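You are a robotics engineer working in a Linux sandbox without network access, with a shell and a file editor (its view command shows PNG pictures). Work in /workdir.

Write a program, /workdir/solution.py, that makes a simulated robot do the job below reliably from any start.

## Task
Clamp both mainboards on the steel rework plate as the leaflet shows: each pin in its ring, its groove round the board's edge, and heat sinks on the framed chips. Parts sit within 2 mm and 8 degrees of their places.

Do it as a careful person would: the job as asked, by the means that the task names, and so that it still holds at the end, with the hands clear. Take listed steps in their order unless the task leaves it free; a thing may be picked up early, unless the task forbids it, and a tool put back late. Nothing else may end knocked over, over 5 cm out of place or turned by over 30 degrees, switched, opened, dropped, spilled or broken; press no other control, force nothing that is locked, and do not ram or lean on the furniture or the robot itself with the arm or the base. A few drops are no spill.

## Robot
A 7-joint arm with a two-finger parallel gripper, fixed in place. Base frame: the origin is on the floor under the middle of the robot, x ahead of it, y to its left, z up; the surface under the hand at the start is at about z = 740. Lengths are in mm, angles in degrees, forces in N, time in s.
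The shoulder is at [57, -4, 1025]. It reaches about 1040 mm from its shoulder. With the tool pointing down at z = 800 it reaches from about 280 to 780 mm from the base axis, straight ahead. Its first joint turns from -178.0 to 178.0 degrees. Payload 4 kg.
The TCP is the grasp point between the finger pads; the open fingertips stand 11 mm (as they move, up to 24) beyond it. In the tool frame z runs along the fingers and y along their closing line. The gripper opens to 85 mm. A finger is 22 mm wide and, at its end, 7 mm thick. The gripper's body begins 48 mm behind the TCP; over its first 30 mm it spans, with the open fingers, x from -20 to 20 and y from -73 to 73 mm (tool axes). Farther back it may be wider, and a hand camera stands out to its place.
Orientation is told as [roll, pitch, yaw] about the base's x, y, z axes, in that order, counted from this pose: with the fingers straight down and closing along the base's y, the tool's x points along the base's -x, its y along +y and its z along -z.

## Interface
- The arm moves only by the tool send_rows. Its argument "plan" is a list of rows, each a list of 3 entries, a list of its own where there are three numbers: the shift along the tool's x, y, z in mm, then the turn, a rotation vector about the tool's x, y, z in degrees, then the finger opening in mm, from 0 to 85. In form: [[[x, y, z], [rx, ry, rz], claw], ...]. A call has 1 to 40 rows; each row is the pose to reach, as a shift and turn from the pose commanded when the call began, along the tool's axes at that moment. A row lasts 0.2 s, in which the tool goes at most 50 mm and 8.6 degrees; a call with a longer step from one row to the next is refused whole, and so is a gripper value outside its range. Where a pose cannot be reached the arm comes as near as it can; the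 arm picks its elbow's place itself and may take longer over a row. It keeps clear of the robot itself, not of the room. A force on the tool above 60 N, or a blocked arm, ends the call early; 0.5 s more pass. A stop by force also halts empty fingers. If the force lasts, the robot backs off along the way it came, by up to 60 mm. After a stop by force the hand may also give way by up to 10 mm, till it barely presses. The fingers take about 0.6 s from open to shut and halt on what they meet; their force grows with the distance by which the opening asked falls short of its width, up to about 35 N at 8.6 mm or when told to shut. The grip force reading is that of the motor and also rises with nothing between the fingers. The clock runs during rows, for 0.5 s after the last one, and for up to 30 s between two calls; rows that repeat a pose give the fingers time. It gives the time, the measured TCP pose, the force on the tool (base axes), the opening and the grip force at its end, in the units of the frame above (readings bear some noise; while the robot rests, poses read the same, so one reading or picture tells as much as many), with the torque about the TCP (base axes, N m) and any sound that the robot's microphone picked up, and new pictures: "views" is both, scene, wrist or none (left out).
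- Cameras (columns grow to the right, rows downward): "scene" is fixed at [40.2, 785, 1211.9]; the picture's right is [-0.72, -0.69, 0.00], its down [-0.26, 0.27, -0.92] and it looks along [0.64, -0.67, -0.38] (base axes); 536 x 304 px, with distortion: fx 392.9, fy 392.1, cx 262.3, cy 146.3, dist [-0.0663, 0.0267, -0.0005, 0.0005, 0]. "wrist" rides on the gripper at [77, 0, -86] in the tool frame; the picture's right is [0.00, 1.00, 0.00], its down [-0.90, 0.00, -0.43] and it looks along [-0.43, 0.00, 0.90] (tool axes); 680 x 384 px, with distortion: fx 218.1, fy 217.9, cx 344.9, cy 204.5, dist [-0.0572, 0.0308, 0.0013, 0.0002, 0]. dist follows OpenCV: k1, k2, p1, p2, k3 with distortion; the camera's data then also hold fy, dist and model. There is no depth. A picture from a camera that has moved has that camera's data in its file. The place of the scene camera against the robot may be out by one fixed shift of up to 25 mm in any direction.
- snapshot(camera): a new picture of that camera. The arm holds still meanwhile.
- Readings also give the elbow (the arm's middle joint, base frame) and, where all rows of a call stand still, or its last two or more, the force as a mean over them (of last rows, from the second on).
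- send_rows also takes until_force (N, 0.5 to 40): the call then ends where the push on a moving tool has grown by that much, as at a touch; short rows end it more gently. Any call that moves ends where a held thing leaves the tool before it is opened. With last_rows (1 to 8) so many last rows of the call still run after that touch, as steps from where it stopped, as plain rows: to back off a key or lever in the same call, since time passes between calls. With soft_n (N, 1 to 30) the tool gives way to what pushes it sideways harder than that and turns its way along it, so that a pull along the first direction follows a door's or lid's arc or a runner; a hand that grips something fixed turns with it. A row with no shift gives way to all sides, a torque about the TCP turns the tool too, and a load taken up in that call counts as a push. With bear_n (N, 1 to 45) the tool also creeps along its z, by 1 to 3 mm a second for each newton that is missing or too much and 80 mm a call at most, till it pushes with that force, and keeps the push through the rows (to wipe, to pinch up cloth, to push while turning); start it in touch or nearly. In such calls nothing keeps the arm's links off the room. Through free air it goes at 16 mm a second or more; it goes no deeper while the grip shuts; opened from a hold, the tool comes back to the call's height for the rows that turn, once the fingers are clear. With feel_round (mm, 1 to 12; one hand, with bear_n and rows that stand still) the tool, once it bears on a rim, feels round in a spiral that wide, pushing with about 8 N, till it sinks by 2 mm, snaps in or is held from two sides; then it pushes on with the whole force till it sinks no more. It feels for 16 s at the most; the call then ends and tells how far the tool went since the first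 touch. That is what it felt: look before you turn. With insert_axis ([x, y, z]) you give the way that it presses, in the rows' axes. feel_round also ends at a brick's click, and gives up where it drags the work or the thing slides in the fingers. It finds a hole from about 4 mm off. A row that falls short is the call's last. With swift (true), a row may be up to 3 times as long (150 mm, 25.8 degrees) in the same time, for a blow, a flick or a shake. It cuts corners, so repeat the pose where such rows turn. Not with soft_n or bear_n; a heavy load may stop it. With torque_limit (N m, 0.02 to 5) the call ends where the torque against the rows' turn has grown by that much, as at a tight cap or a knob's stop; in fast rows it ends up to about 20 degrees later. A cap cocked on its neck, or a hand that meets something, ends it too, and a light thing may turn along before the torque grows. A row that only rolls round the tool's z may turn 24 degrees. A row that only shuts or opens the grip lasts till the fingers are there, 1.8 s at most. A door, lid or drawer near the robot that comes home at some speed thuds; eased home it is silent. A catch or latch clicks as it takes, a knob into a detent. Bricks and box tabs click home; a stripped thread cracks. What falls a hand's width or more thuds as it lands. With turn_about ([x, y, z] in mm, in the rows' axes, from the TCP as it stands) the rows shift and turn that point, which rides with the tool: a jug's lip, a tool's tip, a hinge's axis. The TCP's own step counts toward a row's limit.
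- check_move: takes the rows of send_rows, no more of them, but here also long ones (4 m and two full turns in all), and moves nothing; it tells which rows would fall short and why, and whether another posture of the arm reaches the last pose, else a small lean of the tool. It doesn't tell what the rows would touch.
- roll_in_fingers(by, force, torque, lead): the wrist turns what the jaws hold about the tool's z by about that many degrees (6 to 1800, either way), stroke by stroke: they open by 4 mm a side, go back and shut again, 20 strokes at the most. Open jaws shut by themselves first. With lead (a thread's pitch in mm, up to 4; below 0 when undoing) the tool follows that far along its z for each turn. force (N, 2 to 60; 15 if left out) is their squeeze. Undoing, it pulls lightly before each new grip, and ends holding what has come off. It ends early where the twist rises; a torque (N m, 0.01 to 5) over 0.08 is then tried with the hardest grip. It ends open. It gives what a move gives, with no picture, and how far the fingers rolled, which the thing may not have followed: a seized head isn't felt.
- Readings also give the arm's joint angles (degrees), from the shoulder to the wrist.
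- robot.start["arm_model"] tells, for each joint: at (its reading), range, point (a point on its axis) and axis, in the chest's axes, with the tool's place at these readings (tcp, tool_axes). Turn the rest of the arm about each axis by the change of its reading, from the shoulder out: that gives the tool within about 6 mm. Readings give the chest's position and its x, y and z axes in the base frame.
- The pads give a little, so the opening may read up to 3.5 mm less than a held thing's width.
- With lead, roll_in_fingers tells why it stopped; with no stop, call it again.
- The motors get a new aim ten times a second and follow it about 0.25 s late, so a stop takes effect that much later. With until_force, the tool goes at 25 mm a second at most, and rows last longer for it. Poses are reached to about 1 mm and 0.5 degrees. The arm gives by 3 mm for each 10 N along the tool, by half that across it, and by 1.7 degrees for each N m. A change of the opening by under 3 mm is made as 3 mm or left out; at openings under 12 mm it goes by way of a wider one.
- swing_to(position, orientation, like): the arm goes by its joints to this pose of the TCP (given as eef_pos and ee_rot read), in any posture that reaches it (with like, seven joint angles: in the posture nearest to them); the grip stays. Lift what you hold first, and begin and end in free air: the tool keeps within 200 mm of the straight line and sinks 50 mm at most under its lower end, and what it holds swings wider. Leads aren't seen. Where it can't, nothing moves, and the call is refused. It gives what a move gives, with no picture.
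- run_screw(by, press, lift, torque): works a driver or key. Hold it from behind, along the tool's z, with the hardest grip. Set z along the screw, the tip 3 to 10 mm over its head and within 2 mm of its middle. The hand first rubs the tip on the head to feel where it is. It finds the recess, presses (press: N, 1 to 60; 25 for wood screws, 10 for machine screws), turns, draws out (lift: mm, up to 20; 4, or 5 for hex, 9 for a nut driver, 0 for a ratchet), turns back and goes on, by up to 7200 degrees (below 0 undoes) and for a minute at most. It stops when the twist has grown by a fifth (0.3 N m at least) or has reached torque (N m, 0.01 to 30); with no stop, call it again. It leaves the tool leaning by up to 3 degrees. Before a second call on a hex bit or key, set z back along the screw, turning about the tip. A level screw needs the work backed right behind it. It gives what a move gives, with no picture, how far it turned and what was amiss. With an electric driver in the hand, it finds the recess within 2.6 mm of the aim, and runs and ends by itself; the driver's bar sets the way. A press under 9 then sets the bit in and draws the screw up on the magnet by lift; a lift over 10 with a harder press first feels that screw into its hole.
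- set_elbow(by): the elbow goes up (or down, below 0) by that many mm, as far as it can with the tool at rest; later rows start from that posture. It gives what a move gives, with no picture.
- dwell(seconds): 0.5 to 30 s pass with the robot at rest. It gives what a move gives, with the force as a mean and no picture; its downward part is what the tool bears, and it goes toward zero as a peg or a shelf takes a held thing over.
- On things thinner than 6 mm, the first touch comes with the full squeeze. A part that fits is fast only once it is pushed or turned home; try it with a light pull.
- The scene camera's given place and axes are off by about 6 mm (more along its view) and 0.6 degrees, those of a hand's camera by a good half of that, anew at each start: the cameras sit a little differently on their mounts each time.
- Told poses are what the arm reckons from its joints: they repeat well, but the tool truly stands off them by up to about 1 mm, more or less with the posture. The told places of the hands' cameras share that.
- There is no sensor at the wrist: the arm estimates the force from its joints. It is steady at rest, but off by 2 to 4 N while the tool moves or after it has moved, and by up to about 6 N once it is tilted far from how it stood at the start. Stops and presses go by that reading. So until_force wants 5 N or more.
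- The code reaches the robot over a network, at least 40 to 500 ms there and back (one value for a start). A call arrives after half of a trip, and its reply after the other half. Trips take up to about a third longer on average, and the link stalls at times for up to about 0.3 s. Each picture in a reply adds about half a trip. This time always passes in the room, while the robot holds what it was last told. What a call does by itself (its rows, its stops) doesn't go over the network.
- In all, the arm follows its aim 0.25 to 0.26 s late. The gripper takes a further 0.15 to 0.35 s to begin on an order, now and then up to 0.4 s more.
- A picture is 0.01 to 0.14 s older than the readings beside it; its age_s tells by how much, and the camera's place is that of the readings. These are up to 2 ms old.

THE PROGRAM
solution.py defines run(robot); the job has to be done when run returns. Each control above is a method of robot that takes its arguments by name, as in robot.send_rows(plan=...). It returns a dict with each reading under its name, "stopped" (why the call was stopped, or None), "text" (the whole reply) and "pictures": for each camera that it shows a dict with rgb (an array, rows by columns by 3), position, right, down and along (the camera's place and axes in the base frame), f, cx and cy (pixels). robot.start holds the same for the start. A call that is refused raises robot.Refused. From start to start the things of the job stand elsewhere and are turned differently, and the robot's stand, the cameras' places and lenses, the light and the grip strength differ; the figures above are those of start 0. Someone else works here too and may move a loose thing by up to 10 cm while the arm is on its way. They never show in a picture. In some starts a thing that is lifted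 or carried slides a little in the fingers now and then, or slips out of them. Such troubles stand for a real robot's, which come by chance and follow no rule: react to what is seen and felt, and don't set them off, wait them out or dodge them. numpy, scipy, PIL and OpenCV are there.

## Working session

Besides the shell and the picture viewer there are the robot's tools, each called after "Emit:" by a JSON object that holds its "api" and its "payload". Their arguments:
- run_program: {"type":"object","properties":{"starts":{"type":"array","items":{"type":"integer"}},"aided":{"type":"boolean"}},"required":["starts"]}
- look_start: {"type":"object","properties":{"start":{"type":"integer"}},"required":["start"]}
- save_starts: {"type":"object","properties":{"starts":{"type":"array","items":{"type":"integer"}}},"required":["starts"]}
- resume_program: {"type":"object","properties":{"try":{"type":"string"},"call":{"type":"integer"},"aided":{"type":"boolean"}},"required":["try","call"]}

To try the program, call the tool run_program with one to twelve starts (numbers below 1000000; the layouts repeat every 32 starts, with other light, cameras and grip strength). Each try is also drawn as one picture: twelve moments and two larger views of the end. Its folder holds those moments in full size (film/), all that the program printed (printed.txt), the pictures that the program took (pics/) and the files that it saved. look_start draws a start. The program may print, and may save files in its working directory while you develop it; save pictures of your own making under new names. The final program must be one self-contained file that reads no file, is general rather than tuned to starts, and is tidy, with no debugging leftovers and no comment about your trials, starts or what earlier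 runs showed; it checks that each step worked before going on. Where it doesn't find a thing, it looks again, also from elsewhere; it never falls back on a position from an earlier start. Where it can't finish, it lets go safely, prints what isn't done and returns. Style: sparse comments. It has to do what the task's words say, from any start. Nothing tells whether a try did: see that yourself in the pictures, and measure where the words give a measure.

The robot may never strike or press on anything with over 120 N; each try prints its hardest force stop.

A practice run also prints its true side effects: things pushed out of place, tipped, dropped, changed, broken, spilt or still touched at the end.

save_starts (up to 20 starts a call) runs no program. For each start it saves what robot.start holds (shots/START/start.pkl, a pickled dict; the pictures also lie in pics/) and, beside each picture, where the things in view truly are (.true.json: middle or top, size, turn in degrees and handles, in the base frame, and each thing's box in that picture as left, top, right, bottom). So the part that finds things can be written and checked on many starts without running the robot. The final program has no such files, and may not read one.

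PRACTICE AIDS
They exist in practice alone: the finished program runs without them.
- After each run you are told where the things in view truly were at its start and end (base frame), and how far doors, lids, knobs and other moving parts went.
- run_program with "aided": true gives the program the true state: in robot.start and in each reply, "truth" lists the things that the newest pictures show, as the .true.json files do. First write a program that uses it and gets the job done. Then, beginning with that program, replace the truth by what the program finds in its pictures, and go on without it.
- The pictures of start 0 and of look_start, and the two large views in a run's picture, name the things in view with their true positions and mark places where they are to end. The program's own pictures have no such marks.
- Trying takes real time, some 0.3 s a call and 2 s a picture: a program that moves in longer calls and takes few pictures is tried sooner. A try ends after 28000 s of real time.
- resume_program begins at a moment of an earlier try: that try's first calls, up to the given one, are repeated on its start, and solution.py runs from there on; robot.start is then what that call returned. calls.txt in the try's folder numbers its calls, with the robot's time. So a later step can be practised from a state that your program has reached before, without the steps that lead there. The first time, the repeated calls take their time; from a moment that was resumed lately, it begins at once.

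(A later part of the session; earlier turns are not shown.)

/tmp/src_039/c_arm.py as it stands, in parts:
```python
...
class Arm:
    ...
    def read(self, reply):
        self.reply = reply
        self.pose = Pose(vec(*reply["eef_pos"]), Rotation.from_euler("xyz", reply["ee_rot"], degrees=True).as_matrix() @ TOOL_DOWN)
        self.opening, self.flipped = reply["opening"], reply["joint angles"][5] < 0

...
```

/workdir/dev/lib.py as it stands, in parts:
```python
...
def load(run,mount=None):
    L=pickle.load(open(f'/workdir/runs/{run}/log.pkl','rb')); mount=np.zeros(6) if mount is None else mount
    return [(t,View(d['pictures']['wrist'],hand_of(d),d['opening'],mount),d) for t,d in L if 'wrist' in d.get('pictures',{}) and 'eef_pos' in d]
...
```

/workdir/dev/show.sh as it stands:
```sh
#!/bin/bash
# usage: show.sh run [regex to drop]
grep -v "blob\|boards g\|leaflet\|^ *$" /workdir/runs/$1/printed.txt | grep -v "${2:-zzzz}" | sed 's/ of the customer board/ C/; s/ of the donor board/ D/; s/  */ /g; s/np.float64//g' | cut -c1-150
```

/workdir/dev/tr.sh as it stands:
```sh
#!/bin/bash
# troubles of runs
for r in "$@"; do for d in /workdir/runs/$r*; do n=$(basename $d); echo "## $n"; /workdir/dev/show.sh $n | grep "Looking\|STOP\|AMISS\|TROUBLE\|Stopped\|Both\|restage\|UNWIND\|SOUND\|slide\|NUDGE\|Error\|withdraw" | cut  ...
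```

Emit:
{"api": "run_program", "payload": {"starts": [97,98,99,100,101,102,103,104,105,106,107,108]}}

```text
start 97: the program ran to its end; ended at 874 s after 368 calls; force stops 0; side effects: none; picture: runs/041_start97/film.png
truly, at the start (base frame, mm): customer mainboard middle [712.0, 209.0, 756.0], turned -91.0 degrees; donor mainboard middle [713.0, 304.0, 756.0], turned -91.0 degrees; steel rework plate middle [631.0, 72.0, 753.0], turned -15.0 degrees; red clamp pin middle [798.0, 157.0, 747.0], turned -91.0 degrees; red clamp pin middle [689.0, -85.0, 754.0], turned 23.0 degrees; blue clamp pin middle [520.0, -269.0, 754.0], turned 45.0 degrees; blue clamp pin middle [647.0, -265.0, 754.0], turned -95.0 degrees; yellow clamp pin middle [760.0, -251.0, 754.0], turned 40.0 degrees; red clamp pin middle [466.0, -198.0, 747.0], turned 87.0 degrees; red clamp pin middle [711.0, -155.0, 754.0], turned -118.0 degrees; blue clamp pin middle [611.0, -115.0, 754.0], turned 69.0 degrees; blue clamp pin middle [572.0, -119.0, 754.0], turned 73.0 degrees; large heat sink middle [599.0, -72.0, 751.0], turned -45.0 degrees; small heat sink middle [561.0, 236.0, 751.0], turned -85.0 degrees; large heat sink middle [719.0, 368.0, 751.0], turned 150.0 degrees; small heat sink middle [496.0, 235.0, 751.0], turned 143.0 degrees
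truly, at the end (base frame, mm): customer mainboard middle [578.0, 86.0, 758.0], turned -15.0 degrees; donor mainboard middle [686.0, 57.0, 758.0], turned -15.0 degrees; steel rework plate middle [632.0, 71.0, 753.0], turned -15.0 degrees; red clamp pin middle [583.0, 125.0, 760.0], turned 155.0 degrees; red clamp pin middle [572.0, 46.0, 760.0], turned 23.0 degrees; blue clamp pin middle [660.0, 64.0, 760.0], turned 75.0 degrees; blue clamp pin middle [714.0, 56.0, 760.0], turned -110.0 degrees; yellow clamp pin middle [609.0, 93.0, 760.0], turned 28.0 degrees; red clamp pin middle [671.0, 20.0, 760.0], turned 116.0 degrees; red clamp pin middle [701.0, 94.0, 760.0], turned -87.0 degrees; blue clamp pin middle [601.0, 63.0, 760.0], turned 53.0 degrees; blue clamp pin middle [552.0, 94.0, 760.0], turned 88.0 degrees; large heat sink middle [576.0, 101.0, 763.0], turned -16.0 degrees; small heat sink middle [580.0, 64.0, 763.0], turned 165.0 degrees; large heat sink middle [686.0, 40.0, 763.0], turned 165.0 degrees; small heat sink middle [699.0, 75.0, 763.0], turned 166.0 degrees

start 98: the program ran to its end; ended at 887 s after 419 calls; force stops 0; side effects: none; picture: runs/041_start98/film.png
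truly, at the start (base frame, mm): customer mainboard middle [715.0, 285.0, 756.0], turned -90.0 degrees; donor mainboard middle [715.0, 380.0, 756.0], turned -90.0 degrees; steel rework plate middle [625.0, 115.0, 753.0], turned -90.0 degrees; red clamp pin middle [672.0, -96.0, 754.0], turned 38.0 degrees; red clamp pin middle [746.0, -46.0, 754.0], turned 97.0 degrees; blue clamp pin middle [396.0, -84.0, 748.0], turned 11.0 degrees; blue clamp pin middle [643.0, -141.0, 754.0], turned 77.0 degrees; yellow clamp pin middle [758.0, -202.0, 754.0], turned -62.0 degrees; red clamp pin middle [511.0, -162.0, 754.0], turned 160.0 degrees; red clamp pin middle [721.0, -8.0, 754.0], turned -80.0 degrees; blue clamp pin middle [763.0, 104.0, 754.0], turned 83.0 degrees; blue clamp pin middle [576.0, -128.0, 754.0], turned 39.0 degrees; large heat sink middle [606.0, -21.0, 751.0], turned 154.0 degrees; small heat sink middle [370.0, 365.0, 745.0], turned -156.0 degrees; large heat sink middle [647.0, 411.0, 751.0], turned -47.0 degrees; teal work board middle [640.0, 115.0, 747.0], turned -90.0 degrees
truly, at the end (base frame, mm): customer mainboard middle [621.0, 176.0, 758.0], turned -88.0 degrees; donor mainboard middle [624.0, 64.0, 758.0], turned -88.0 degrees; steel rework plate middle [623.0, 120.0, 753.0], turned -89.0 degrees; red clamp pin middle [664.0, 59.0, 760.0], turned 85.0 degrees; red clamp pin middle [582.0, 170.0, 760.0], turned 143.0 degrees; blue clamp pin middle [624.0, 93.0, 760.0], turned 102.0 degrees; blue clamp pin middle [631.0, 37.0, 760.0], turned -147.0 degrees; yellow clamp pin middle [638.0, 148.0, 760.0], turned -16.0 degrees; red clamp pin middle [585.0, 69.0, 760.0], turned -138.0 degrees; red clamp pin middle [661.0, 183.0, 760.0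], turned -32.0 degrees; blue clamp pin middle [607.0, 148.0, 760.0], turned 85.0 degrees; blue clamp pin middle [624.0, 203.0, 760.0], turned 70.0 degrees; large heat sink middle [636.0, 183.0, 763.0], turned 92.0 degrees; small heat sink middle [645.0, 57.0, 763.0], turned -89.0 degrees; large heat sink middle [608.0, 60.0, 763.0], turned 92.0 degrees; small heat sink middle [601.0, 167.0, 763.0], turned 91.0 degrees

start 99: the program ran to its end; ended at 694 s after 347 calls; force stops 0; side effects: none; picture: runs/041_start99/film.png
truly, at the start (base frame, mm): customer mainboard middle [715.0, 235.0, 756.0], turned -90.0 degrees; donor mainboard middle [715.0, 330.0, 756.0], turned -90.0 degrees; steel rework plate middle [625.0, 65.0, 753.0], turned -90.0 degrees; red clamp pin middle [722.0, 98.0, 754.0], turned -27.0 degrees; red clamp pin middle [762.0, -22.0, 754.0], turned 153.0 degrees; blue clamp pin middle [585.0, -221.0, 754.0], turned 31.0 degrees; blue clamp pin middle [704.0, -270.0, 754.0], turned 150.0 degrees; yellow clamp pin middle [778.0, -239.0, 754.0], turned 31.0 degrees; red clamp pin middle [455.0, 123.0, 748.0], turned -22.0 degrees; red clamp pin middle [773.0, 92.0, 754.0], turned 135.0 degrees; blue clamp pin middle [748.0, 150.0, 754.0], turned 101.0 degrees; blue clamp pin middle [514.0, 7.0, 754.0], turned 178.0 degrees; large heat sink middle [718.0, 64.0, 751.0], turned 16.0 degrees; small heat sink middle [504.0, 76.0, 751.0], turned -11.0 degrees; large heat sink middle [804.0, 331.0, 745.0], turned 114.0 degrees; small heat sink middle [500.0, 285.0, 751.0], turned 28.0 degrees
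truly, at the end (base frame, mm): customer mainboard middle [623.0, 124.0, 758.0], turned -90.0 degrees; donor mainboard middle [623.0, 12.0, 758.0], turned -90.0 degrees; steel rework plate middle [623.0, 68.0, 753.0], turned -90.0 degrees; red clamp pin middle [662.0, 128.0, 760.0], turned -57.0 degrees; red clamp pin middle [662.0, 6.0, 760.0], turned 153.0 degrees; blue clamp pin middle [629.0, -15.0, 760.0], turned -180.0 degrees; blue clamp pin middle [623.0, 40.0, 760.0], turned -119.0 degrees; yellow clamp pin middle [639.0, 96.0, 760.0], turned 0.0 degrees; red clamp pin middle [584.0, 119.0, 760.0], turned -6.0 degrees; red clamp pin middle [584.0, 17.0, 760.0], turned 120.0 degrees; blue clamp pin middle [625.0, 151.0, 760.0], turned 100.0 degrees; blue clamp pin middle [607.0, 95.0, 760.0], turned 178.0 degrees; large heat sink middle [638.0, 129.0, 763.0], turned -90.0 degrees; small heat sink middle [603.0, 116.0, 763.0], turned -90.0 degrees; large heat sink middle [607.0, 8.0, 763.0], turned 89.0 degrees; small heat sink middle [644.0, 4.0, 763.0], turned 90.0 degrees

start 100: the program ran to its end; ended at 743 s after 327 calls; force stops 0; side effects: none; picture: runs/041_start100/film.png
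truly, at the start (base frame, mm): customer mainboard middle [654.0, 225.0, 756.0], turned -89.0 degrees; donor mainboard middle [653.0, 320.0, 756.0], turned -89.0 degrees; steel rework plate middle [566.0, 54.0, 753.0], turned -89.0 degrees; red clamp pin middle [748.0, -24.0, 747.0], turned -86.0 degrees; red clamp pin middle [696.0, -145.0, 754.0], turned -100.0 degrees; blue clamp pin middle [475.0, 67.0, 754.0], turned 71.0 degrees; blue clamp pin middle [550.0, -197.0, 754.0], turned 145.0 degrees; yellow clamp pin middle [679.0, -270.0, 754.0], turned -40.0 degrees; red clamp pin middle [455.0, 5.0, 754.0], turned -31.0 degrees; red clamp pin middle [675.0, 1.0, 754.0], turned 125.0 degrees; blue clamp pin middle [711.0, 150.0, 754.0], turned -169.0 degrees; blue clamp pin middle [442.0, -174.0, 754.0], turned 136.0 degrees; large heat sink middle [685.0, 114.0, 751.0], turned -58.0 degrees; small heat sink middle [415.0, 324.0, 745.0], turned -9.0 degrees; large heat sink middle [558.0, 373.0, 751.0], turned -171.0 degrees; small heat sink middle [454.0, 300.0, 751.0], turned 48.0 degrees
truly, at the end (base frame, mm): customer mainboard middle [566.0, 110.0, 758.0], turned -89.0 degrees; donor mainboard middle [568.0, -2.0, 758.0], turned -89.0 degrees; steel rework plate middle [567.0, 54.0, 753.0], turned -89.0 degrees; red clamp pin middle [608.0, -6.0, 760.0], turned -50.0 degrees; red clamp pin middle [528.0, 3.0, 760.0], turned -86.0 degrees; blue clamp pin middle [550.0, 82.0, 760.0], turned 71.0 degrees; blue clamp pin middle [574.0, -29.0, 760.0], turned -65.0 degrees; yellow clamp pin middle [582.0, 82.0, 760.0], turned -9.0 degrees; red clamp pin middle [526.0, 104.0, 760.0], turned -1.0 degrees; red clamp pin middle [605.0, 116.0, 760.0], turned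 157.0 degrees; blue clamp pin middle [568.0, 137.0, 760.0], turned -168.0 degrees; blue clamp pin middle [567.0, 26.0, 760.0], turned -133.0 degrees; large heat sink middle [581.0, 116.0, 763.0], turned -89.0 degrees; small heat sink middle [589.0, -9.0, 763.0], turned 92.0 degrees; large heat sink middle [553.0, -6.0, 763.0], turned -89.0 degrees; small heat sink middle [546.0, 102.0, 763.0], turned -89.0 degrees

start 101: the program ran to its end; ended at 620 s after 287 calls; force stops 0; side effects: none; picture: runs/041_start101/film.png
truly, at the start (base frame, mm): customer mainboard middle [765.0, 185.0, 756.0], turned -90.0 degrees; donor mainboard middle [765.0, 280.0, 756.0], turned -90.0 degrees; steel rework plate middle [675.0, 15.0, 753.0], turned -90.0 degrees; red clamp pin middle [645.0, -185.0, 754.0], turned 38.0 degrees; red clamp pin middle [797.0, -65.0, 754.0], turned -107.0 degrees; blue clamp pin middle [599.0, 193.0, 754.0], turned -170.0 degrees; blue clamp pin middle [696.0, -289.0, 754.0], turned -65.0 degrees; yellow clamp pin middle [711.0, -239.0, 754.0], turned -178.0 degrees; red clamp pin middle [543.0, -204.0, 754.0], turned 116.0 degrees; red clamp pin middle [763.0, -149.0, 754.0], turned 176.0 degrees; blue clamp pin middle [778.0, -97.0, 754.0], turned 40.0 degrees; blue clamp pin middle [576.0, -230.0, 754.0], turned -13.0 degrees; large heat sink middle [698.0, 173.0, 751.0], turned 178.0 degrees; small heat sink middle [528.0, 75.0, 745.0], turned -82.0 degrees; large heat sink middle [661.0, 348.0, 751.0], turned 15.0 degrees; small heat sink middle [584.0, 85.0, 751.0], turned 1.0 degrees
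truly, at the end (base frame, mm): customer mainboard middle [675.0, 72.0, 758.0], turned -90.0 degrees; donor mainboard middle [674.0, -40.0, 758.0], turned -90.0 degrees; steel rework plate middle [675.0, 15.0, 753.0], turned -90.0 degrees; red clamp pin middle [714.0, -47.0, 760.0], turned 60.0 degrees; red clamp pin middle [714.0, 77.0, 760.0], turned -92.0 degrees; blue clamp pin middle [659.0, 43.0, 760.0], turned 100.0 degrees; blue clamp pin middle [675.0, -12.0, 760.0], turned 25.0 degrees; yellow clamp pin middle [691.0, 43.0, 760.0], turned -155.0 degrees; red clamp pin middle [635.0, -35.0, 760.0], turned 143.0 degrees; red clamp pin middle [635.0, 67.0, 760.0], turned -139.0 degrees; blue clamp pin middle [677.0, 99.0, 760.0], turned 24.0 degrees; blue clamp pin middle [681.0, -68.0, 760.0], turned 137.0 degrees; large heat sink middle [689.0, 78.0, 763.0], turned 90.0 degrees; small heat sink middle [695.0, -48.0, 763.0], turned -90.0 degrees; large heat sink middle [658.0, -44.0, 763.0], turned 90.0 degrees; small heat sink middle [655.0, 64.0, 763.0], turned -91.0 degrees

start 102: the program ran to its end; ended at 771 s after 347 calls; force stops 0; side effects: none; picture: runs/041_start102/film.png
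truly, at the start (base frame, mm): customer mainboard middle [665.0, 285.0, 756.0], turned -90.0 degrees; donor mainboard middle [665.0, 380.0, 756.0], turned -90.0 degrees; steel rework plate middle [575.0, 115.0, 753.0], turned -90.0 degrees; red clamp pin middle [671.0, 151.0, 754.0], turned -157.0 degrees; red clamp pin middle [718.0, 153.0, 754.0], turned 13.0 degrees; blue clamp pin middle [427.0, -51.0, 748.0], turned 36.0 degrees; blue clamp pin middle [665.0, -219.0, 754.0], turned 41.0 degrees; yellow clamp pin middle [603.0, -173.0, 754.0], turned -135.0 degrees; red clamp pin middle [452.0, -238.0, 747.0], turned 2.0 degrees; red clamp pin middle [757.0, -47.0, 747.0], turned 89.0 degrees; blue clamp pin middle [694.0, -102.0, 754.0], turned 179.0 degrees; blue clamp pin middle [458.0, 139.0, 754.0], turned 158.0 degrees; large heat sink middle [605.0, 338.0, 751.0], turned -86.0 degrees; small heat sink middle [479.0, 404.0, 751.0], turned 1.0 degrees; large heat sink middle [674.0, 448.0, 751.0], turned 34.0 degrees; small heat sink middle [521.0, 270.0, 751.0], turned 39.0 degrees
truly, at the end (base frame, mm): customer mainboard middle [578.0, 183.0, 758.0], turned -91.0 degrees; donor mainboard middle [575.0, 71.0, 758.0], turned -92.0 degrees; steel rework plate middle [577.0, 127.0, 753.0], turned -92.0 degrees; red clamp pin middle [618.0, 187.0, 760.0], turned -129.0 degrees; red clamp pin middle [538.0, 179.0, 760.0], turned 42.0 degrees; blue clamp pin middle [581.0, 210.0, 760.0], turned 49.0 degrees; blue clamp pin middle [576.0, 99.0, 760.0], turned 130.0 degrees; yellow clamp pin middle [593.0, 154.0, 760.0], turned -107.0 degrees; red clamp pin middle [536.0, 77.0, 760.0], turned 160.0 degrees; red clamp pin middle [614.0, 64.0, 760.0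], turned 82.0 degrees; blue clamp pin middle [580.0, 43.0, 760.0], turned -47.0 degrees; blue clamp pin middle [561.0, 155.0, 760.0], turned 141.0 degrees; large heat sink middle [593.0, 189.0, 763.0], turned -91.0 degrees; small heat sink middle [596.0, 62.0, 763.0], turned 89.0 degrees; large heat sink middle [559.0, 68.0, 763.0], turned 88.0 degrees; small heat sink middle [558.0, 175.0, 763.0], turned -91.0 degrees

start 103: the program ran to its end; ended at 742 s after 349 calls; force stops 0; side effects: none; picture: runs/041_start103/film.png
truly, at the start (base frame, mm): customer mainboard middle [665.0, 285.0, 756.0], turned -90.0 degrees; donor mainboard middle [665.0, 380.0, 756.0], turned -90.0 degrees; steel rework plate middle [556.0, 112.0, 753.0], turned -76.0 degrees; red clamp pin middle [731.0, -24.0, 754.0], turned 92.0 degrees; red clamp pin middle [698.0, 205.0, 754.0], turned 47.0 degrees; blue clamp pin middle [494.0, -119.0, 754.0], turned 81.0 degrees; blue clamp pin middle [585.0, -130.0, 754.0], turned -131.0 degrees; yellow clamp pin middle [716.0, -200.0, 754.0], turned 84.0 degrees; red clamp pin middle [441.0, -44.0, 754.0], turned 54.0 degrees; red clamp pin middle [682.0, 29.0, 754.0], turned -42.0 degrees; blue clamp pin middle [716.0, 172.0, 754.0], turned -63.0 degrees; blue clamp pin middle [492.0, -223.0, 754.0], turned -112.0 degrees; large heat sink middle [723.0, 99.0, 751.0], turned -84.0 degrees; small heat sink middle [362.0, 241.0, 745.0], turned -31.0 degrees; large heat sink middle [671.0, 445.0, 751.0], turned 104.0 degrees; small heat sink middle [493.0, 396.0, 751.0], turned -85.0 degrees
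truly, at the end (base frame, mm): customer mainboard middle [541.0, 163.0, 758.0], turned -77.0 degrees; donor mainboard middle [567.0, 55.0, 758.0], turned -76.0 degrees; steel rework plate middle [554.0, 109.0, 753.0], turned -76.0 degrees; red clamp pin middle [527.0, 50.0, 760.0], turned 167.0 degrees; red clamp pin middle [578.0, 178.0, 760.0], turned 46.0 degrees; blue clamp pin middle [537.0, 190.0, 760.0], turned 93.0 degrees; blue clamp pin middle [580.0, 30.0, 760.0], turned 17.0 degrees; yellow clamp pin middle [563.0, 139.0, 760.0], turned 112.0 degrees; red clamp pin middle [504.0, 150.0, 760.0], turned 112.0 degrees; red clamp pin middle [607.0, 58.0, 760.0], turned -30.0 degrees; blue clamp pin middle [533.0, 132.0, 760.0], turned -104.0 degrees; blue clamp pin middle [561.0, 82.0, 760.0], turned -9.0 degrees; large heat sink middle [554.0, 172.0, 763.0], turned -77.0 degrees; small heat sink middle [523.0, 151.0, 763.0], turned -76.0 degrees; large heat sink middle [552.0, 47.0, 763.0], turned 103.0 degrees; small heat sink middle [589.0, 52.0, 763.0], turned -76.0 degrees

start 104: the program ran to its end; ended at 765 s after 320 calls; force stops 0; side effects: none; picture: runs/041_start104/film.png
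truly, at the start (base frame, mm): customer mainboard middle [668.0, 290.0, 756.0], turned -90.0 degrees; donor mainboard middle [669.0, 385.0, 756.0], turned -90.0 degrees; steel rework plate middle [577.0, 120.0, 753.0], turned -90.0 degrees; red clamp pin middle [693.0, 92.0, 754.0], turned -29.0 degrees; red clamp pin middle [735.0, -44.0, 754.0], turned 116.0 degrees; blue clamp pin middle [524.0, -132.0, 754.0], turned -35.0 degrees; blue clamp pin middle [605.0, -152.0, 754.0], turned -176.0 degrees; yellow clamp pin middle [594.0, -215.0, 754.0], turned -25.0 degrees; red clamp pin middle [442.0, -132.0, 754.0], turned -147.0 degrees; red clamp pin middle [670.0, -77.0, 754.0], turned -60.0 degrees; blue clamp pin middle [592.0, -76.0, 754.0], turned -64.0 degrees; blue clamp pin middle [487.0, -74.0, 754.0], turned -34.0 degrees; large heat sink middle [681.0, 239.0, 751.0], turned 74.0 degrees; small heat sink middle [426.0, 239.0, 745.0], turned -121.0 degrees; large heat sink middle [563.0, 414.0, 751.0], turned -173.0 degrees; small heat sink middle [540.0, 355.0, 751.0], turned -94.0 degrees
truly, at the end (base frame, mm): customer mainboard middle [577.0, 176.0, 758.0], turned -91.0 degrees; donor mainboard middle [577.0, 65.0, 758.0], turned -90.0 degrees; steel rework plate middle [577.0, 120.0, 753.0], turned -90.0 degrees; red clamp pin middle [616.0, 181.0, 760.0], turned 1.0 degrees; red clamp pin middle [616.0, 59.0, 760.0], turned 160.0 degrees; blue clamp pin middle [583.0, 37.0, 760.0], turned 114.0 degrees; blue clamp pin middle [577.0, 93.0, 760.0], turned -87.0 degrees; yellow clamp pin middle [594.0, 148.0, 760.0], turned 4.0 degrees; red clamp pin middle [537.0, 70.0, 760.0], turned -87.0 degrees; red clamp pin middle [538.0, 172.0, 760.0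], turned -15.0 degrees; blue clamp pin middle [561.0, 149.0, 760.0], turned -49.0 degrees; blue clamp pin middle [580.0, 204.0, 760.0], turned -4.0 degrees; large heat sink middle [592.0, 182.0, 763.0], turned 89.0 degrees; small heat sink middle [557.0, 169.0, 763.0], turned 90.0 degrees; large heat sink middle [561.0, 61.0, 763.0], turned -90.0 degrees; small heat sink middle [597.0, 57.0, 763.0], turned -90.0 degrees

start 105: the program ran to its end; ended at 590 s after 187 calls; force stops 0; side effects: none; picture: runs/041_start105/film.png
truly, at the start (base frame, mm): customer mainboard middle [665.0, 135.0, 756.0], turned -90.0 degrees; donor mainboard middle [665.0, 230.0, 756.0], turned -90.0 degrees; steel rework plate middle [608.0, -6.0, 753.0], turned 172.0 degrees; red clamp pin middle [672.0, -138.0, 754.0], turned 83.0 degrees; red clamp pin middle [737.0, -245.0, 754.0], turned 153.0 degrees; blue clamp pin middle [461.0, -360.0, 754.0], turned 22.0 degrees; blue clamp pin middle [614.0, -315.0, 754.0], turned 44.0 degrees; yellow clamp pin middle [676.0, -262.0, 754.0], turned 60.0 degrees; red clamp pin middle [504.0, -385.0, 747.0], turned 179.0 degrees; red clamp pin middle [656.0, -226.0, 754.0], turned 44.0 degrees; blue clamp pin middle [719.0, -139.0, 754.0], turned 63.0 degrees; blue clamp pin middle [476.0, -302.0, 754.0], turned 28.0 degrees; large heat sink middle [739.0, 135.0, 751.0], turned 145.0 degrees; small heat sink middle [375.0, -61.0, 745.0], turned 135.0 degrees; large heat sink middle [600.0, 287.0, 751.0], turned 3.0 degrees; small heat sink middle [478.0, 286.0, 751.0], turned -19.0 degrees
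truly, at the end (base frame, mm): customer mainboard middle [663.0, -14.0, 758.0], turned 172.0 degrees; donor mainboard middle [512.0, 137.0, 748.0], turned -128.0 degrees; steel rework plate middle [608.0, -6.0, 753.0], turned 172.0 degrees; red clamp pin middle [672.0, -138.0, 754.0], turned 83.0 degrees; red clamp pin middle [737.0, -245.0, 754.0], turned 153.0 degrees; blue clamp pin middle [461.0, -360.0, 754.0], turned 22.0 degrees; blue clamp pin middle [614.0, -315.0, 754.0], turned 44.0 degrees; yellow clamp pin middle [676.0, -262.0, 754.0], turned 60.0 degrees; red clamp pin middle [504.0, -385.0, 747.0], turned 179.0 degrees; red clamp pin middle [656.0, -226.0, 754.0], turned 44.0 degrees; blue clamp pin middle [719.0, -139.0, 754.0], turned 63.0 degrees; blue clamp pin middle [476.0, -302.0, 754.0], turned 28.0 degrees; large heat sink middle [739.0, 135.0, 751.0], turned 145.0 degrees; small heat sink middle [375.0, -61.0, 745.0], turned 135.0 degrees; large heat sink middle [600.0, 287.0, 751.0], turned 3.0 degrees; small heat sink middle [478.0, 286.0, 751.0], turned -19.0 degrees

start 106: the program ran to its end; ended at 803 s after 340 calls; force stops 1, the hardest at 60 N; side effects: none; picture: runs/041_start106/film.png
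truly, at the start (base frame, mm): customer mainboard middle [669.0, 214.0, 756.0], turned -90.0 degrees; donor mainboard middle [669.0, 309.0, 756.0], turned -90.0 degrees; steel rework plate middle [557.0, -23.0, 753.0], turned -4.0 degrees; red clamp pin middle [696.0, -162.0, 754.0], turned 62.0 degrees; red clamp pin middle [708.0, -100.0, 754.0], turned -73.0 degrees; blue clamp pin middle [522.0, -205.0, 754.0], turned 18.0 degrees; blue clamp pin middle [555.0, -283.0, 754.0], turned -171.0 degrees; yellow clamp pin middle [726.0, -230.0, 754.0], turned 177.0 degrees; red clamp pin middle [491.0, -188.0, 754.0], turned -173.0 degrees; red clamp pin middle [595.0, -126.0, 754.0], turned 26.0 degrees; blue clamp pin middle [712.0, 97.0, 754.0], turned -93.0 degrees; blue clamp pin middle [430.0, -168.0, 747.0], turned 89.0 degrees; large heat sink middle [726.0, 66.0, 751.0], turned 5.0 degrees; small heat sink middle [397.0, 201.0, 745.0], turned -106.0 degrees; large heat sink middle [758.0, 284.0, 748.0], turned -166.0 degrees; small heat sink middle [522.0, 359.0, 751.0], turned 69.0 degrees
truly, at the end (base frame, mm): customer mainboard middle [503.0, -20.0, 758.0], turned -4.0 degrees; donor mainboard middle [615.0, -27.0, 758.0], turned -4.0 degrees; steel rework plate middle [559.0, -23.0, 753.0], turned -4.0 degrees; red clamp pin middle [607.0, -66.0, 760.0], turned 73.0 degrees; red clamp pin middle [623.0, 11.0, 760.0], turned -76.0 degrees; blue clamp pin middle [530.0, -37.0, 760.0], turned 149.0 degrees; blue clamp pin middle [587.0, -25.0, 760.0], turned -144.0 degrees; yellow clamp pin middle [532.0, -6.0, 760.0], turned -172.0 degrees; red clamp pin middle [505.0, -60.0, 760.0], turned -147.0 degrees; red clamp pin middle [500.0, 19.0,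 760.0], turned 38.0 degrees; blue clamp pin middle [642.0, -23.0, 760.0], turned -171.0 degrees; blue clamp pin middle [476.0, -16.0, 760.0], turned -142.0 degrees; large heat sink middle [498.0, -5.0, 763.0], turned -4.0 degrees; small heat sink middle [510.0, -40.0, 763.0], turned 175.0 degrees; large heat sink middle [618.0, -43.0, 763.0], turned 176.0 degrees; small heat sink middle [624.0, -7.0, 763.0], turned -2.0 degrees

start 107: the program ran to its end; ended at 592 s after 274 calls; force stops 0; side effects: none; picture: runs/041_start107/film.png
truly, at the start (base frame, mm): customer mainboard middle [644.0, 193.0, 756.0], turned -89.0 degrees; donor mainboard middle [642.0, 288.0, 756.0], turned -89.0 degrees; steel rework plate middle [556.0, 22.0, 753.0], turned -89.0 degrees; red clamp pin middle [669.0, -167.0, 754.0], turned 102.0 degrees; red clamp pin middle [662.0, -49.0, 754.0], turned -90.0 degrees; blue clamp pin middle [443.0, -139.0, 754.0], turned 27.0 degrees; blue clamp pin middle [676.0, -212.0, 754.0], turned -153.0 degrees; yellow clamp pin middle [654.0, -264.0, 754.0], turned -45.0 degrees; red clamp pin middle [446.0, 30.0, 754.0], turned -61.0 degrees; red clamp pin middle [699.0, -164.0, 754.0], turned 6.0 degrees; blue clamp pin middle [551.0, -140.0, 754.0], turned 101.0 degrees; blue clamp pin middle [459.0, -248.0, 754.0], turned -179.0 degrees; large heat sink middle [656.0, 79.0, 751.0], turned -64.0 degrees; small heat sink middle [483.0, 263.0, 751.0], turned 171.0 degrees; large heat sink middle [570.0, 316.0, 751.0], turned 37.0 degrees; small heat sink middle [452.0, 156.0, 751.0], turned 22.0 degrees
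truly, at the end (base frame, mm): customer mainboard middle [556.0, 78.0, 758.0], turned -90.0 degrees; donor mainboard middle [557.0, -34.0, 758.0], turned -89.0 degrees; steel rework plate middle [557.0, 22.0, 753.0], turned -89.0 degrees; red clamp pin middle [597.0, -39.0, 760.0], turned 118.0 degrees; red clamp pin middle [595.0, 84.0, 760.0], turned -44.0 degrees; blue clamp pin middle [557.0, 105.0, 760.0], turned 59.0 degrees; blue clamp pin middle [564.0, -62.0, 760.0], turned -2.0 degrees; yellow clamp pin middle [572.0, 50.0, 760.0], turned -28.0 degrees; red clamp pin middle [516.0, 73.0, 760.0], turned -61.0 degrees; red clamp pin middle [518.0, -29.0, 760.0], turned 37.0 degrees; blue clamp pin middle [540.0, 50.0, 760.0], turned 116.0 degrees; blue clamp pin middle [557.0, -6.0, 760.0], turned -89.0 degrees; large heat sink middle [570.0, 84.0, 763.0], turned -90.0 degrees; small heat sink middle [578.0, -41.0, 763.0], turned -89.0 degrees; large heat sink middle [541.0, -38.0, 763.0], turned 90.0 degrees; small heat sink middle [536.0, 70.0, 763.0], turned -90.0 degrees

start 108: the program ran to its end; ended at 850 s after 366 calls; force stops 0; side effects: none; picture: runs/041_start108/film.png
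truly, at the start (base frame, mm): customer mainboard middle [715.0, 235.0, 756.0], turned -90.0 degrees; donor mainboard middle [715.0, 330.0, 756.0], turned -90.0 degrees; steel rework plate middle [625.0, 65.0, 753.0], turned -90.0 degrees; red clamp pin middle [709.0, -70.0, 754.0], turned -105.0 degrees; red clamp pin middle [664.0, -71.0, 754.0], turned -173.0 degrees; blue clamp pin middle [505.0, 10.0, 754.0], turned 0.0 degrees; blue clamp pin middle [595.0, -203.0, 754.0], turned -11.0 degrees; yellow clamp pin middle [691.0, -287.0, 748.0], turned -168.0 degrees; red clamp pin middle [504.0, -247.0, 754.0], turned 128.0 degrees; red clamp pin middle [740.0, -127.0, 754.0], turned -36.0 degrees; blue clamp pin middle [776.0, 134.0, 754.0], turned -54.0 degrees; blue clamp pin middle [521.0, -168.0, 754.0], turned 87.0 degrees; large heat sink middle [719.0, 165.0, 751.0], turned -155.0 degrees; small heat sink middle [476.0, 124.0, 745.0], turned -157.0 degrees; large heat sink middle [639.0, 404.0, 751.0], turned -50.0 degrees; small heat sink middle [587.0, 355.0, 751.0], turned -50.0 degrees
truly, at the end (base frame, mm): customer mainboard middle [624.0, 121.0, 758.0], turned -89.0 degrees; donor mainboard middle [625.0, 9.0, 758.0], turned -89.0 degrees; steel rework plate middle [625.0, 65.0, 753.0], turned -89.0 degrees; red clamp pin middle [584.0, 116.0, 760.0], turned -64.0 degrees; red clamp pin middle [663.0, 127.0, 760.0], turned -128.0 degrees; blue clamp pin middle [625.0, 37.0, 760.0], turned 76.0 degrees; blue clamp pin middle [631.0, -18.0, 760.0], turned 140.0 degrees; yellow clamp pin middle [640.0, 93.0, 760.0], turned -139.0 degrees; red clamp pin middle [586.0, 14.0, 760.0], turned -172.0 degrees; red clamp pin middle [665.0, 3.0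, 760.0], turned -20.0 degrees; blue clamp pin middle [609.0, 92.0, 760.0], turned -39.0 degrees; blue clamp pin middle [625.0, 148.0, 760.0], turned 103.0 degrees; large heat sink middle [640.0, 127.0, 763.0], turned 91.0 degrees; small heat sink middle [605.0, 112.0, 763.0], turned 91.0 degrees; large heat sink middle [610.0, 5.0, 763.0], turned 90.0 degrees; small heat sink middle [647.0, 1.0, 763.0], turned -89.0 degrees
```

```bash
cd /workdir && W=110 N=10 dev/tr.sh 041; python3 dev/slides.py 041 | tail -8
```

```text
## 041_start100
[173 406] restage [19.65 0. -5.27] slants 15 15 end tilt 90 [ 605.3 -130.33 753.38]
[186 433] restage [17.88 0. 15.01] slants 40 45 end tilt 5 [ 605.3 -130.33 754.5 ]
[294 665] restage [20.22 0. 16.97] slants 40 40 end tilt 10 [465.47 318.2 752.25]
Both boards are clamped and all heat sinks are in place.
## 041_start101
Both boards are clamped and all heat sinks are in place.
## 041_start102
[172 396] restage [21.1 0. -5.65] slants 15 15 end tilt 90 [626.5 -70. 753.26]
[185 423] restage [17.88 0. 15.01] slants 40 45 end tilt 5 [626.5 -70. 754.39]
[215 487] restage [17.88 0. 15.01] slants 40 45 end tilt 5 [ 476.5 -190. 754.39]
[284 638] restage [ 3.79 0. 21.49] slants 10 10 end tilt 0 [521.5 335. 751.26]
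[314 701] AMISS red pin D
[317 708] NUDGE [ 1.59 0.29 -0.03]
Both boards are clamped and all heat sinks are in place.
## 041_start103
Looking again: the fingers did not close on the part as planned.
[193 430] AMISS blue pin D
[196 437] NUDGE [4.69 0.2 0.01]
[279 599] AMISS blue pin C
[298 639] restage [ 0. 3.79 21.49] slants 10 10 end tilt 0 [535. 306.5 750.77]
Both boards are clamped and all heat sinks are in place.
## 041_start104
[243 574] STOP stopped in row 4: the held thing left the tool; the commanded pose is now the measured one
Looking again: a part slipped out of the fingers.
[252 602] restage [-21.63 0. 15.14] slants 35 45 end tilt 10 [479.91 296.47 752.85]
Both boards are clamped and all heat sinks are in place.
## 041_start105
[40 136] STOP stopped in row 9: the held thing left the tool; the commanded pose is now the measured one
Looking again: a part slipped out of the fingers.
Looking again: the fingers did not close on the part as planned.
Looking again: the fingers did not close on the part as planned.
Looking again: the fingers did not close on the part as planned.
[86 271] STOP stopped in row 2: the held thing left the tool; the commanded pose is now the measured one
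Looking again: the fingers did not close on the part as planned.
[98 305] STOP stopped in row 2: the held thing left the tool; the commanded pose is now the measured one
Looking again: the fingers did not close on the part as planned.
Looking again: the fingers did not close on the part as planned.
## 041_start106
[66 194] restage [20.35 0. 0. ] slants 0 0 end tilt 90 [ 602.5 -199. 753.68]
[97 266] restage [17.88 0. 15.01] slants 40 45 end tilt 5 [ 587.5 -199. 754.8]
[273 647] restage [20.01 0. -3.53] slants 10 10 end tilt 90 [572.5 236. 754.18]
[288 680] restage [-15.96 0. 19.02] slants 50 35 end tilt 5 [572.5 236. 752.35]
Both boards are clamped and all heat sinks are in place.
## 041_start107
Both boards are clamped and all heat sinks are in place.
## 041_start108
Looking again: no part is in sight for the blue pin D.
[232 561] AMISS red pin C
[235 567] NUDGE [ 1.94 0.09 -0.04]
[248 590] AMISS blue pin C
[248 590] AMISS red pin C
[248 590] AMISS large heat sink C
Both boards are clamped and all heat sinks are in place.
## 041_start97
[104 275] restage [19.65 0. -5.27] slants 15 15 end tilt 90 [538.69 305.98 753.27]
[117 303] restage [17.88 0. 15.01] slants 40 45 end tilt 5 [538.69 305.98 754.4 ]
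[216 517] restage [20.35 0. 0. ] slants 0 0 end tilt 90 [ 517.69 -203.81 753.27]
[230 552] restage [17.88 0. 15.01] slants 40 45 end tilt 5 [ 517.69 -203.81 754.4 ]
Looking again: no copper sink is where one was seen.
[306 727] restage [ 0. 3.79 21.49] slants 10 10 end tilt 0 [538.69 305.98 751.27]
[324 767] STOP stopped in row 6: the held thing left the tool; the commanded pose is now the measured one
Looking again: a part slipped out of the fingers.
Both boards are clamped and all heat sinks are in place.
## 041_start98
[177 388] AMISS blue pin D
[177 388] AMISS blue pin D
[182 398] NUDGE [8.04 1.51 0. ]
[195 422] NUDGE [0.76 0.62 0.05]
[250 518] STOP stopped in row 6: the held thing left the tool; the commanded pose is now the measured one
Looking again: a part slipped out of the fingers.
[262 544] STOP stopped in row 7: the held thing left the tool; the commanded pose is now the measured one
Looking again: a part slipped out of the fingers.
[292 610] STOP stopped in row 14: the held thing left the tool; the commanded pose is now the measured one
Looking again: a part slipped out of the fingers.
## 041_start99
[229 480] AMISS red pin C
[232 486] NUDGE [ 1.59 -0.63 -0.02]
[246 505] AMISS red pin C
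[249 510] NUDGE [3.32 1.18 0.01]
[283 571] restage [ 0. 1.83 22.56] slants 20 20 end tilt 0 [571. 242. 750.98]
[331 668] AMISS red pin D
[334 674] NUDGE [ 3.67 -0.03 0. ]
Both boards are clamped and all heat sinks are in place.
0Traceback (most recent call last):
  File "/workdir/dev/slides.py", line 29, in <module>
    A=np.array([x[3:] for x in rows],float); A=A[A[:,0]==0]
                                                 ~^^^^^
IndexError: too many indices for array: array is 1-dimensional, but 2 were indexed
```

```bash
cd /workdir && dev/show.sh 041_start105 "plate moved\|held share\|blob\|feel\|audit .* pin C\|gauge" | cut -c1-150 | sed -n 8,60p
```

```text
[18 75] plan [-0. -0. 16.99] yaw 0 12 8
[21 88] gripped 45.9 19.6 [0.02 0.01 0.47]
[32 113] audit customer board [-0.57 0.32 0.08] [ 0.03 0.04 -0.26] share 0.95
[32 113] == donor board green 46.0 [662.73 230.81 754.48] False
[35 120] board green [(0.83), (0.36), (0.3)] [663.73 231.92 755.24] yaw -90.0 tilt 0.0 share 0.89
[35 120] == donor board green 46.0 [663.73 231.92 755.18] True
[35 120] plan [-0. -0. 16.99] yaw -0 12 8
[38 132] gripped 45.9 19.5 [-0.13 0.12 0.07]
[40 136] STOP stopped in row 9: the held thing left the tool; the commanded pose is now the measured one
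Looking again: a part slipped out of the fingers.
[44 146] == donor board green 46.0 [599.94 102.83 754.48] False
[47 154] board green [(0.44), (0.46), (0.31)] [601.1 100.38 750.32] yaw -143.7 tilt 4.7 share 0.90
[47 154] == donor board green 46.0 [601.1 100.38 750.32] True
[47 154] plan [ 0. 0. 20.59] yaw 127 12 8
[50 166] gripped 41.1 0.0 [-0.08 0.34 -1.28]
Looking again: the fingers did not close on the part as planned.
[56 181] == donor board green 46.0 [602.49 96.33 754.48] False
[59 189] board green [(0.35), (0.48), (0.26)] [601.08 100.43 750.45] yaw -143.8 tilt 4.5 share 0.88
[59 189] == donor board green 46.0 [601.08 100.43 750.45] True
[59 189] plan [ 0. 0. 19.69] yaw 126 12 8
[62 201] gripped 40.5 0.1 [-0.33 0.72 -2.16]
Looking again: the fingers did not close on the part as planned.
[68 217] == donor board green 46.0 [600.15 98.71 754.48] False
[71 224] board green [(0.4), (0.48), (0.31)] [601.07 100.31 750.28] yaw -143.9 tilt 4.6 share 0.84
[71 224] == donor board green 46.0 [601.07 100.31 750.28] True
[71 224] plan [ 0. 0. 20.59] yaw 126 12 8
[74 236] gripped 41.1 0.0 [-0.74 0.6 -1.4 ]
Looking again: the fingers did not close on the part as planned.
[80 251] == donor board green 46.0 [602.65 98.28 754.48] False
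[83 258] board green [(0.39), (0.48), (0.28)] [601.11 100.36 750.14] yaw -143.9 tilt 4.1 share 0.73
[83 258] == donor board green 46.0 [601.11 100.36 750.14] True
[83 258] plan [ 0. 1.37 19.64] yaw 126 12 8
[86 271] STOP stopped in row 2: the held thing left the tool; the commanded pose is now the measured one
[86 271] gripped 39.1 0.4 [ 0.27 0.2 -0.9 ]
Looking again: the fingers did not close on the part as planned.
[92 286] == donor board green 46.0 [603.13 101.49 754.48] False
[95 293] board green [(0.37), (0.45), (0.33)] [604.13 103.07 750.36] yaw -143.1 tilt 4.4 share 0.89
[95 293] == donor board green 46.0 [604.13 103.07 750.36] True
[95 293] plan [ 1.06 0. 15.17] yaw 37 12 8
[98 305] STOP stopped in row 2: the held thing left the tool; the commanded pose is now the measured one
[98 305] gripped 66.0 0.0 [ 1.16 0.08 -2.04]
Looking again: the fingers did not close on the part as planned.
[104 317] == donor board green 46.0 [606.54 103.69 754.48] False
[107 325] board green [(0.38), (0.46), (0.29)] [606.4 101.16 750.22] yaw -143.0 tilt 4.5 share 0.88
[107 325] == donor board green 46.0 [606.4 101.16 750.22] True
[107 325] plan [-0. -1.44 20.54] yaw -53 12 8
[110 339] gripped 41.1 0.6 [ 0.6 0.01 -0.72]
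Looking again: the fingers did not close on the part as planned.
[116 352] == donor board green 46.0 [610.47 103.75 754.48] False
[119 360] board green [(0.36), (0.49), (0.29)] [609.81 103.54 749.99] yaw -143.4 tilt 4.0 share 0.70
[119 360] == donor board green 46.0 [609.81 103.54 749.99] True
[119 360] plan [-0. -1.44 20.54] yaw 127 3 8
[122 373] STOP stopped in row 2: the held thing left the tool; the commanded pose is now the measured one
```

View /workdir/runs/041_start105/film.png

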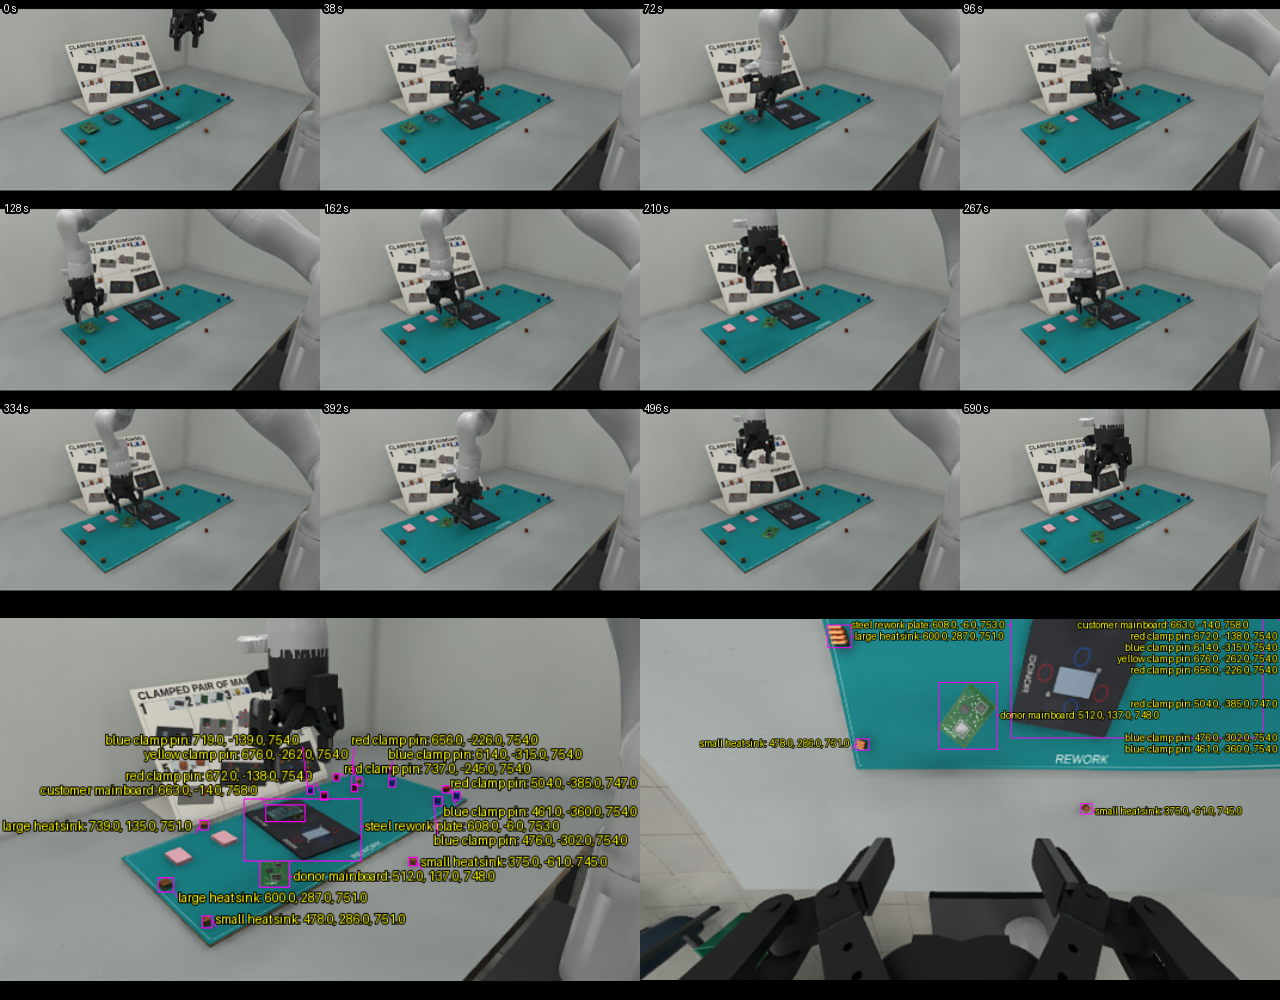

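```bash
cd /workdir && dev/show.sh 041_start105 "plate moved\|held share\|blob\|audit .* pin C\|gauge\|== donor" | cut -c1-150 | sed -n 48,90p; python3 - <<'E'
exec(open('dev/lib.py').read())
L=pickle.load(open('runs/041_start106/log.pkl','rb'))
for i,e in enumerate(L):
    if e['stopped'] and 'as much as was asked' not in e['stopped']: print(e['call'],e['stopped'])
    if max(map(abs,e['force']))>12: print(e['call'],e['force'],e['opts'])
E
grep -n -i "60\b" runs/041_start106/calls.txt | head -5; tail -3 runs/041_start106/calls.txt
```

```text
Looking again: the fingers did not close on the part as planned.
[131 396] board green [(0.27), (0.7), (0.36)] [612.7 105.55 747.15] yaw -143.2 tilt 0.3 share 0.82
[131 396] slide [ 0. 0. 13.58] [447. 211.5 747.18] -90.00000000000001 53
[135 412] feel 0.14 0.04 [-0.7, -0.7, 5.2]
[141 432] board green [(0.11), (0.1), (0.1)] [448.97 212.02 753.01] yaw 0.1 tilt 1.0 share 0.06
Looking again: no green board is where one was seen.
[148 453] board green [(0.27), (0.6), (0.35)] [563.13 137.74 747.04] yaw -161.2 tilt 0.4 share 0.90
[148 453] slide [ 0. 0. 13.58] [447. 139.5 747.18] -90.0 41
[152 470] feel 0.14 0.04 [-1.7, 0.2, 4.6]
[157 487] board green [(0.11), (0.11), (0.11)] [449.27 136.67 755.26] yaw -0.6 tilt 1.0 share 0.05
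Looking again: no green board is where one was seen.
[164 509] board green [(0.28), (0.65), (0.41)] [546.54 138.11 747.14] yaw -149.7 tilt 0.1 share 0.85
[164 509] slide [ 0. 0. 13.58] [447. 139.5 747.18] -90.0 34
[168 526] feel 0.14 0.04 [-1.2, -0.7, 5.3]
[173 541] board green [(0.12), (0.11), (0.1)] [449.19 135.19 754.68] yaw -0.4 tilt 2.4 share 0.05
Looking again: no green board is where one was seen.
[180 562] board green [(0.27), (0.63), (0.38)] [530.18 138.84 747.14] yaw -137.2 tilt 0.5 share 0.78
[180 562] slide [ 0. 0. 13.58] [447. 139.5 747.18] -90.00000000000003 29
[184 578] feel 0.24 0.24 [-1.6, -0.3, 4.8]
Traceback (most recent call last):
 File "solution.py", line 1735, in run
 job.work()
 ~~~~~~~~^^
 File "solution.py", line 1707, in work
 raise Failed("too many tries")
<run_path>.Failed: too many tries
Stopped: too many tries. Not done: donor board, yellow pin C, blue pin of the customer board, blue pin of the customer board, red pin of the customer 
[187 590] END
26 stopped in row 3: the force on the tool passed its limit at 60 N (the readings are from after the stop); the commanded pose is now the measured one
13:13 60.8 s send_rows
50:50 160.7 s send_rows
60:60 180.7 s send_rows
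138:138 360.5 s send_rows
160:160 403.1 s send_rows
338 796.8 s send_rows
339 798.7 s send_rows
340 802.6 s send_rows
```

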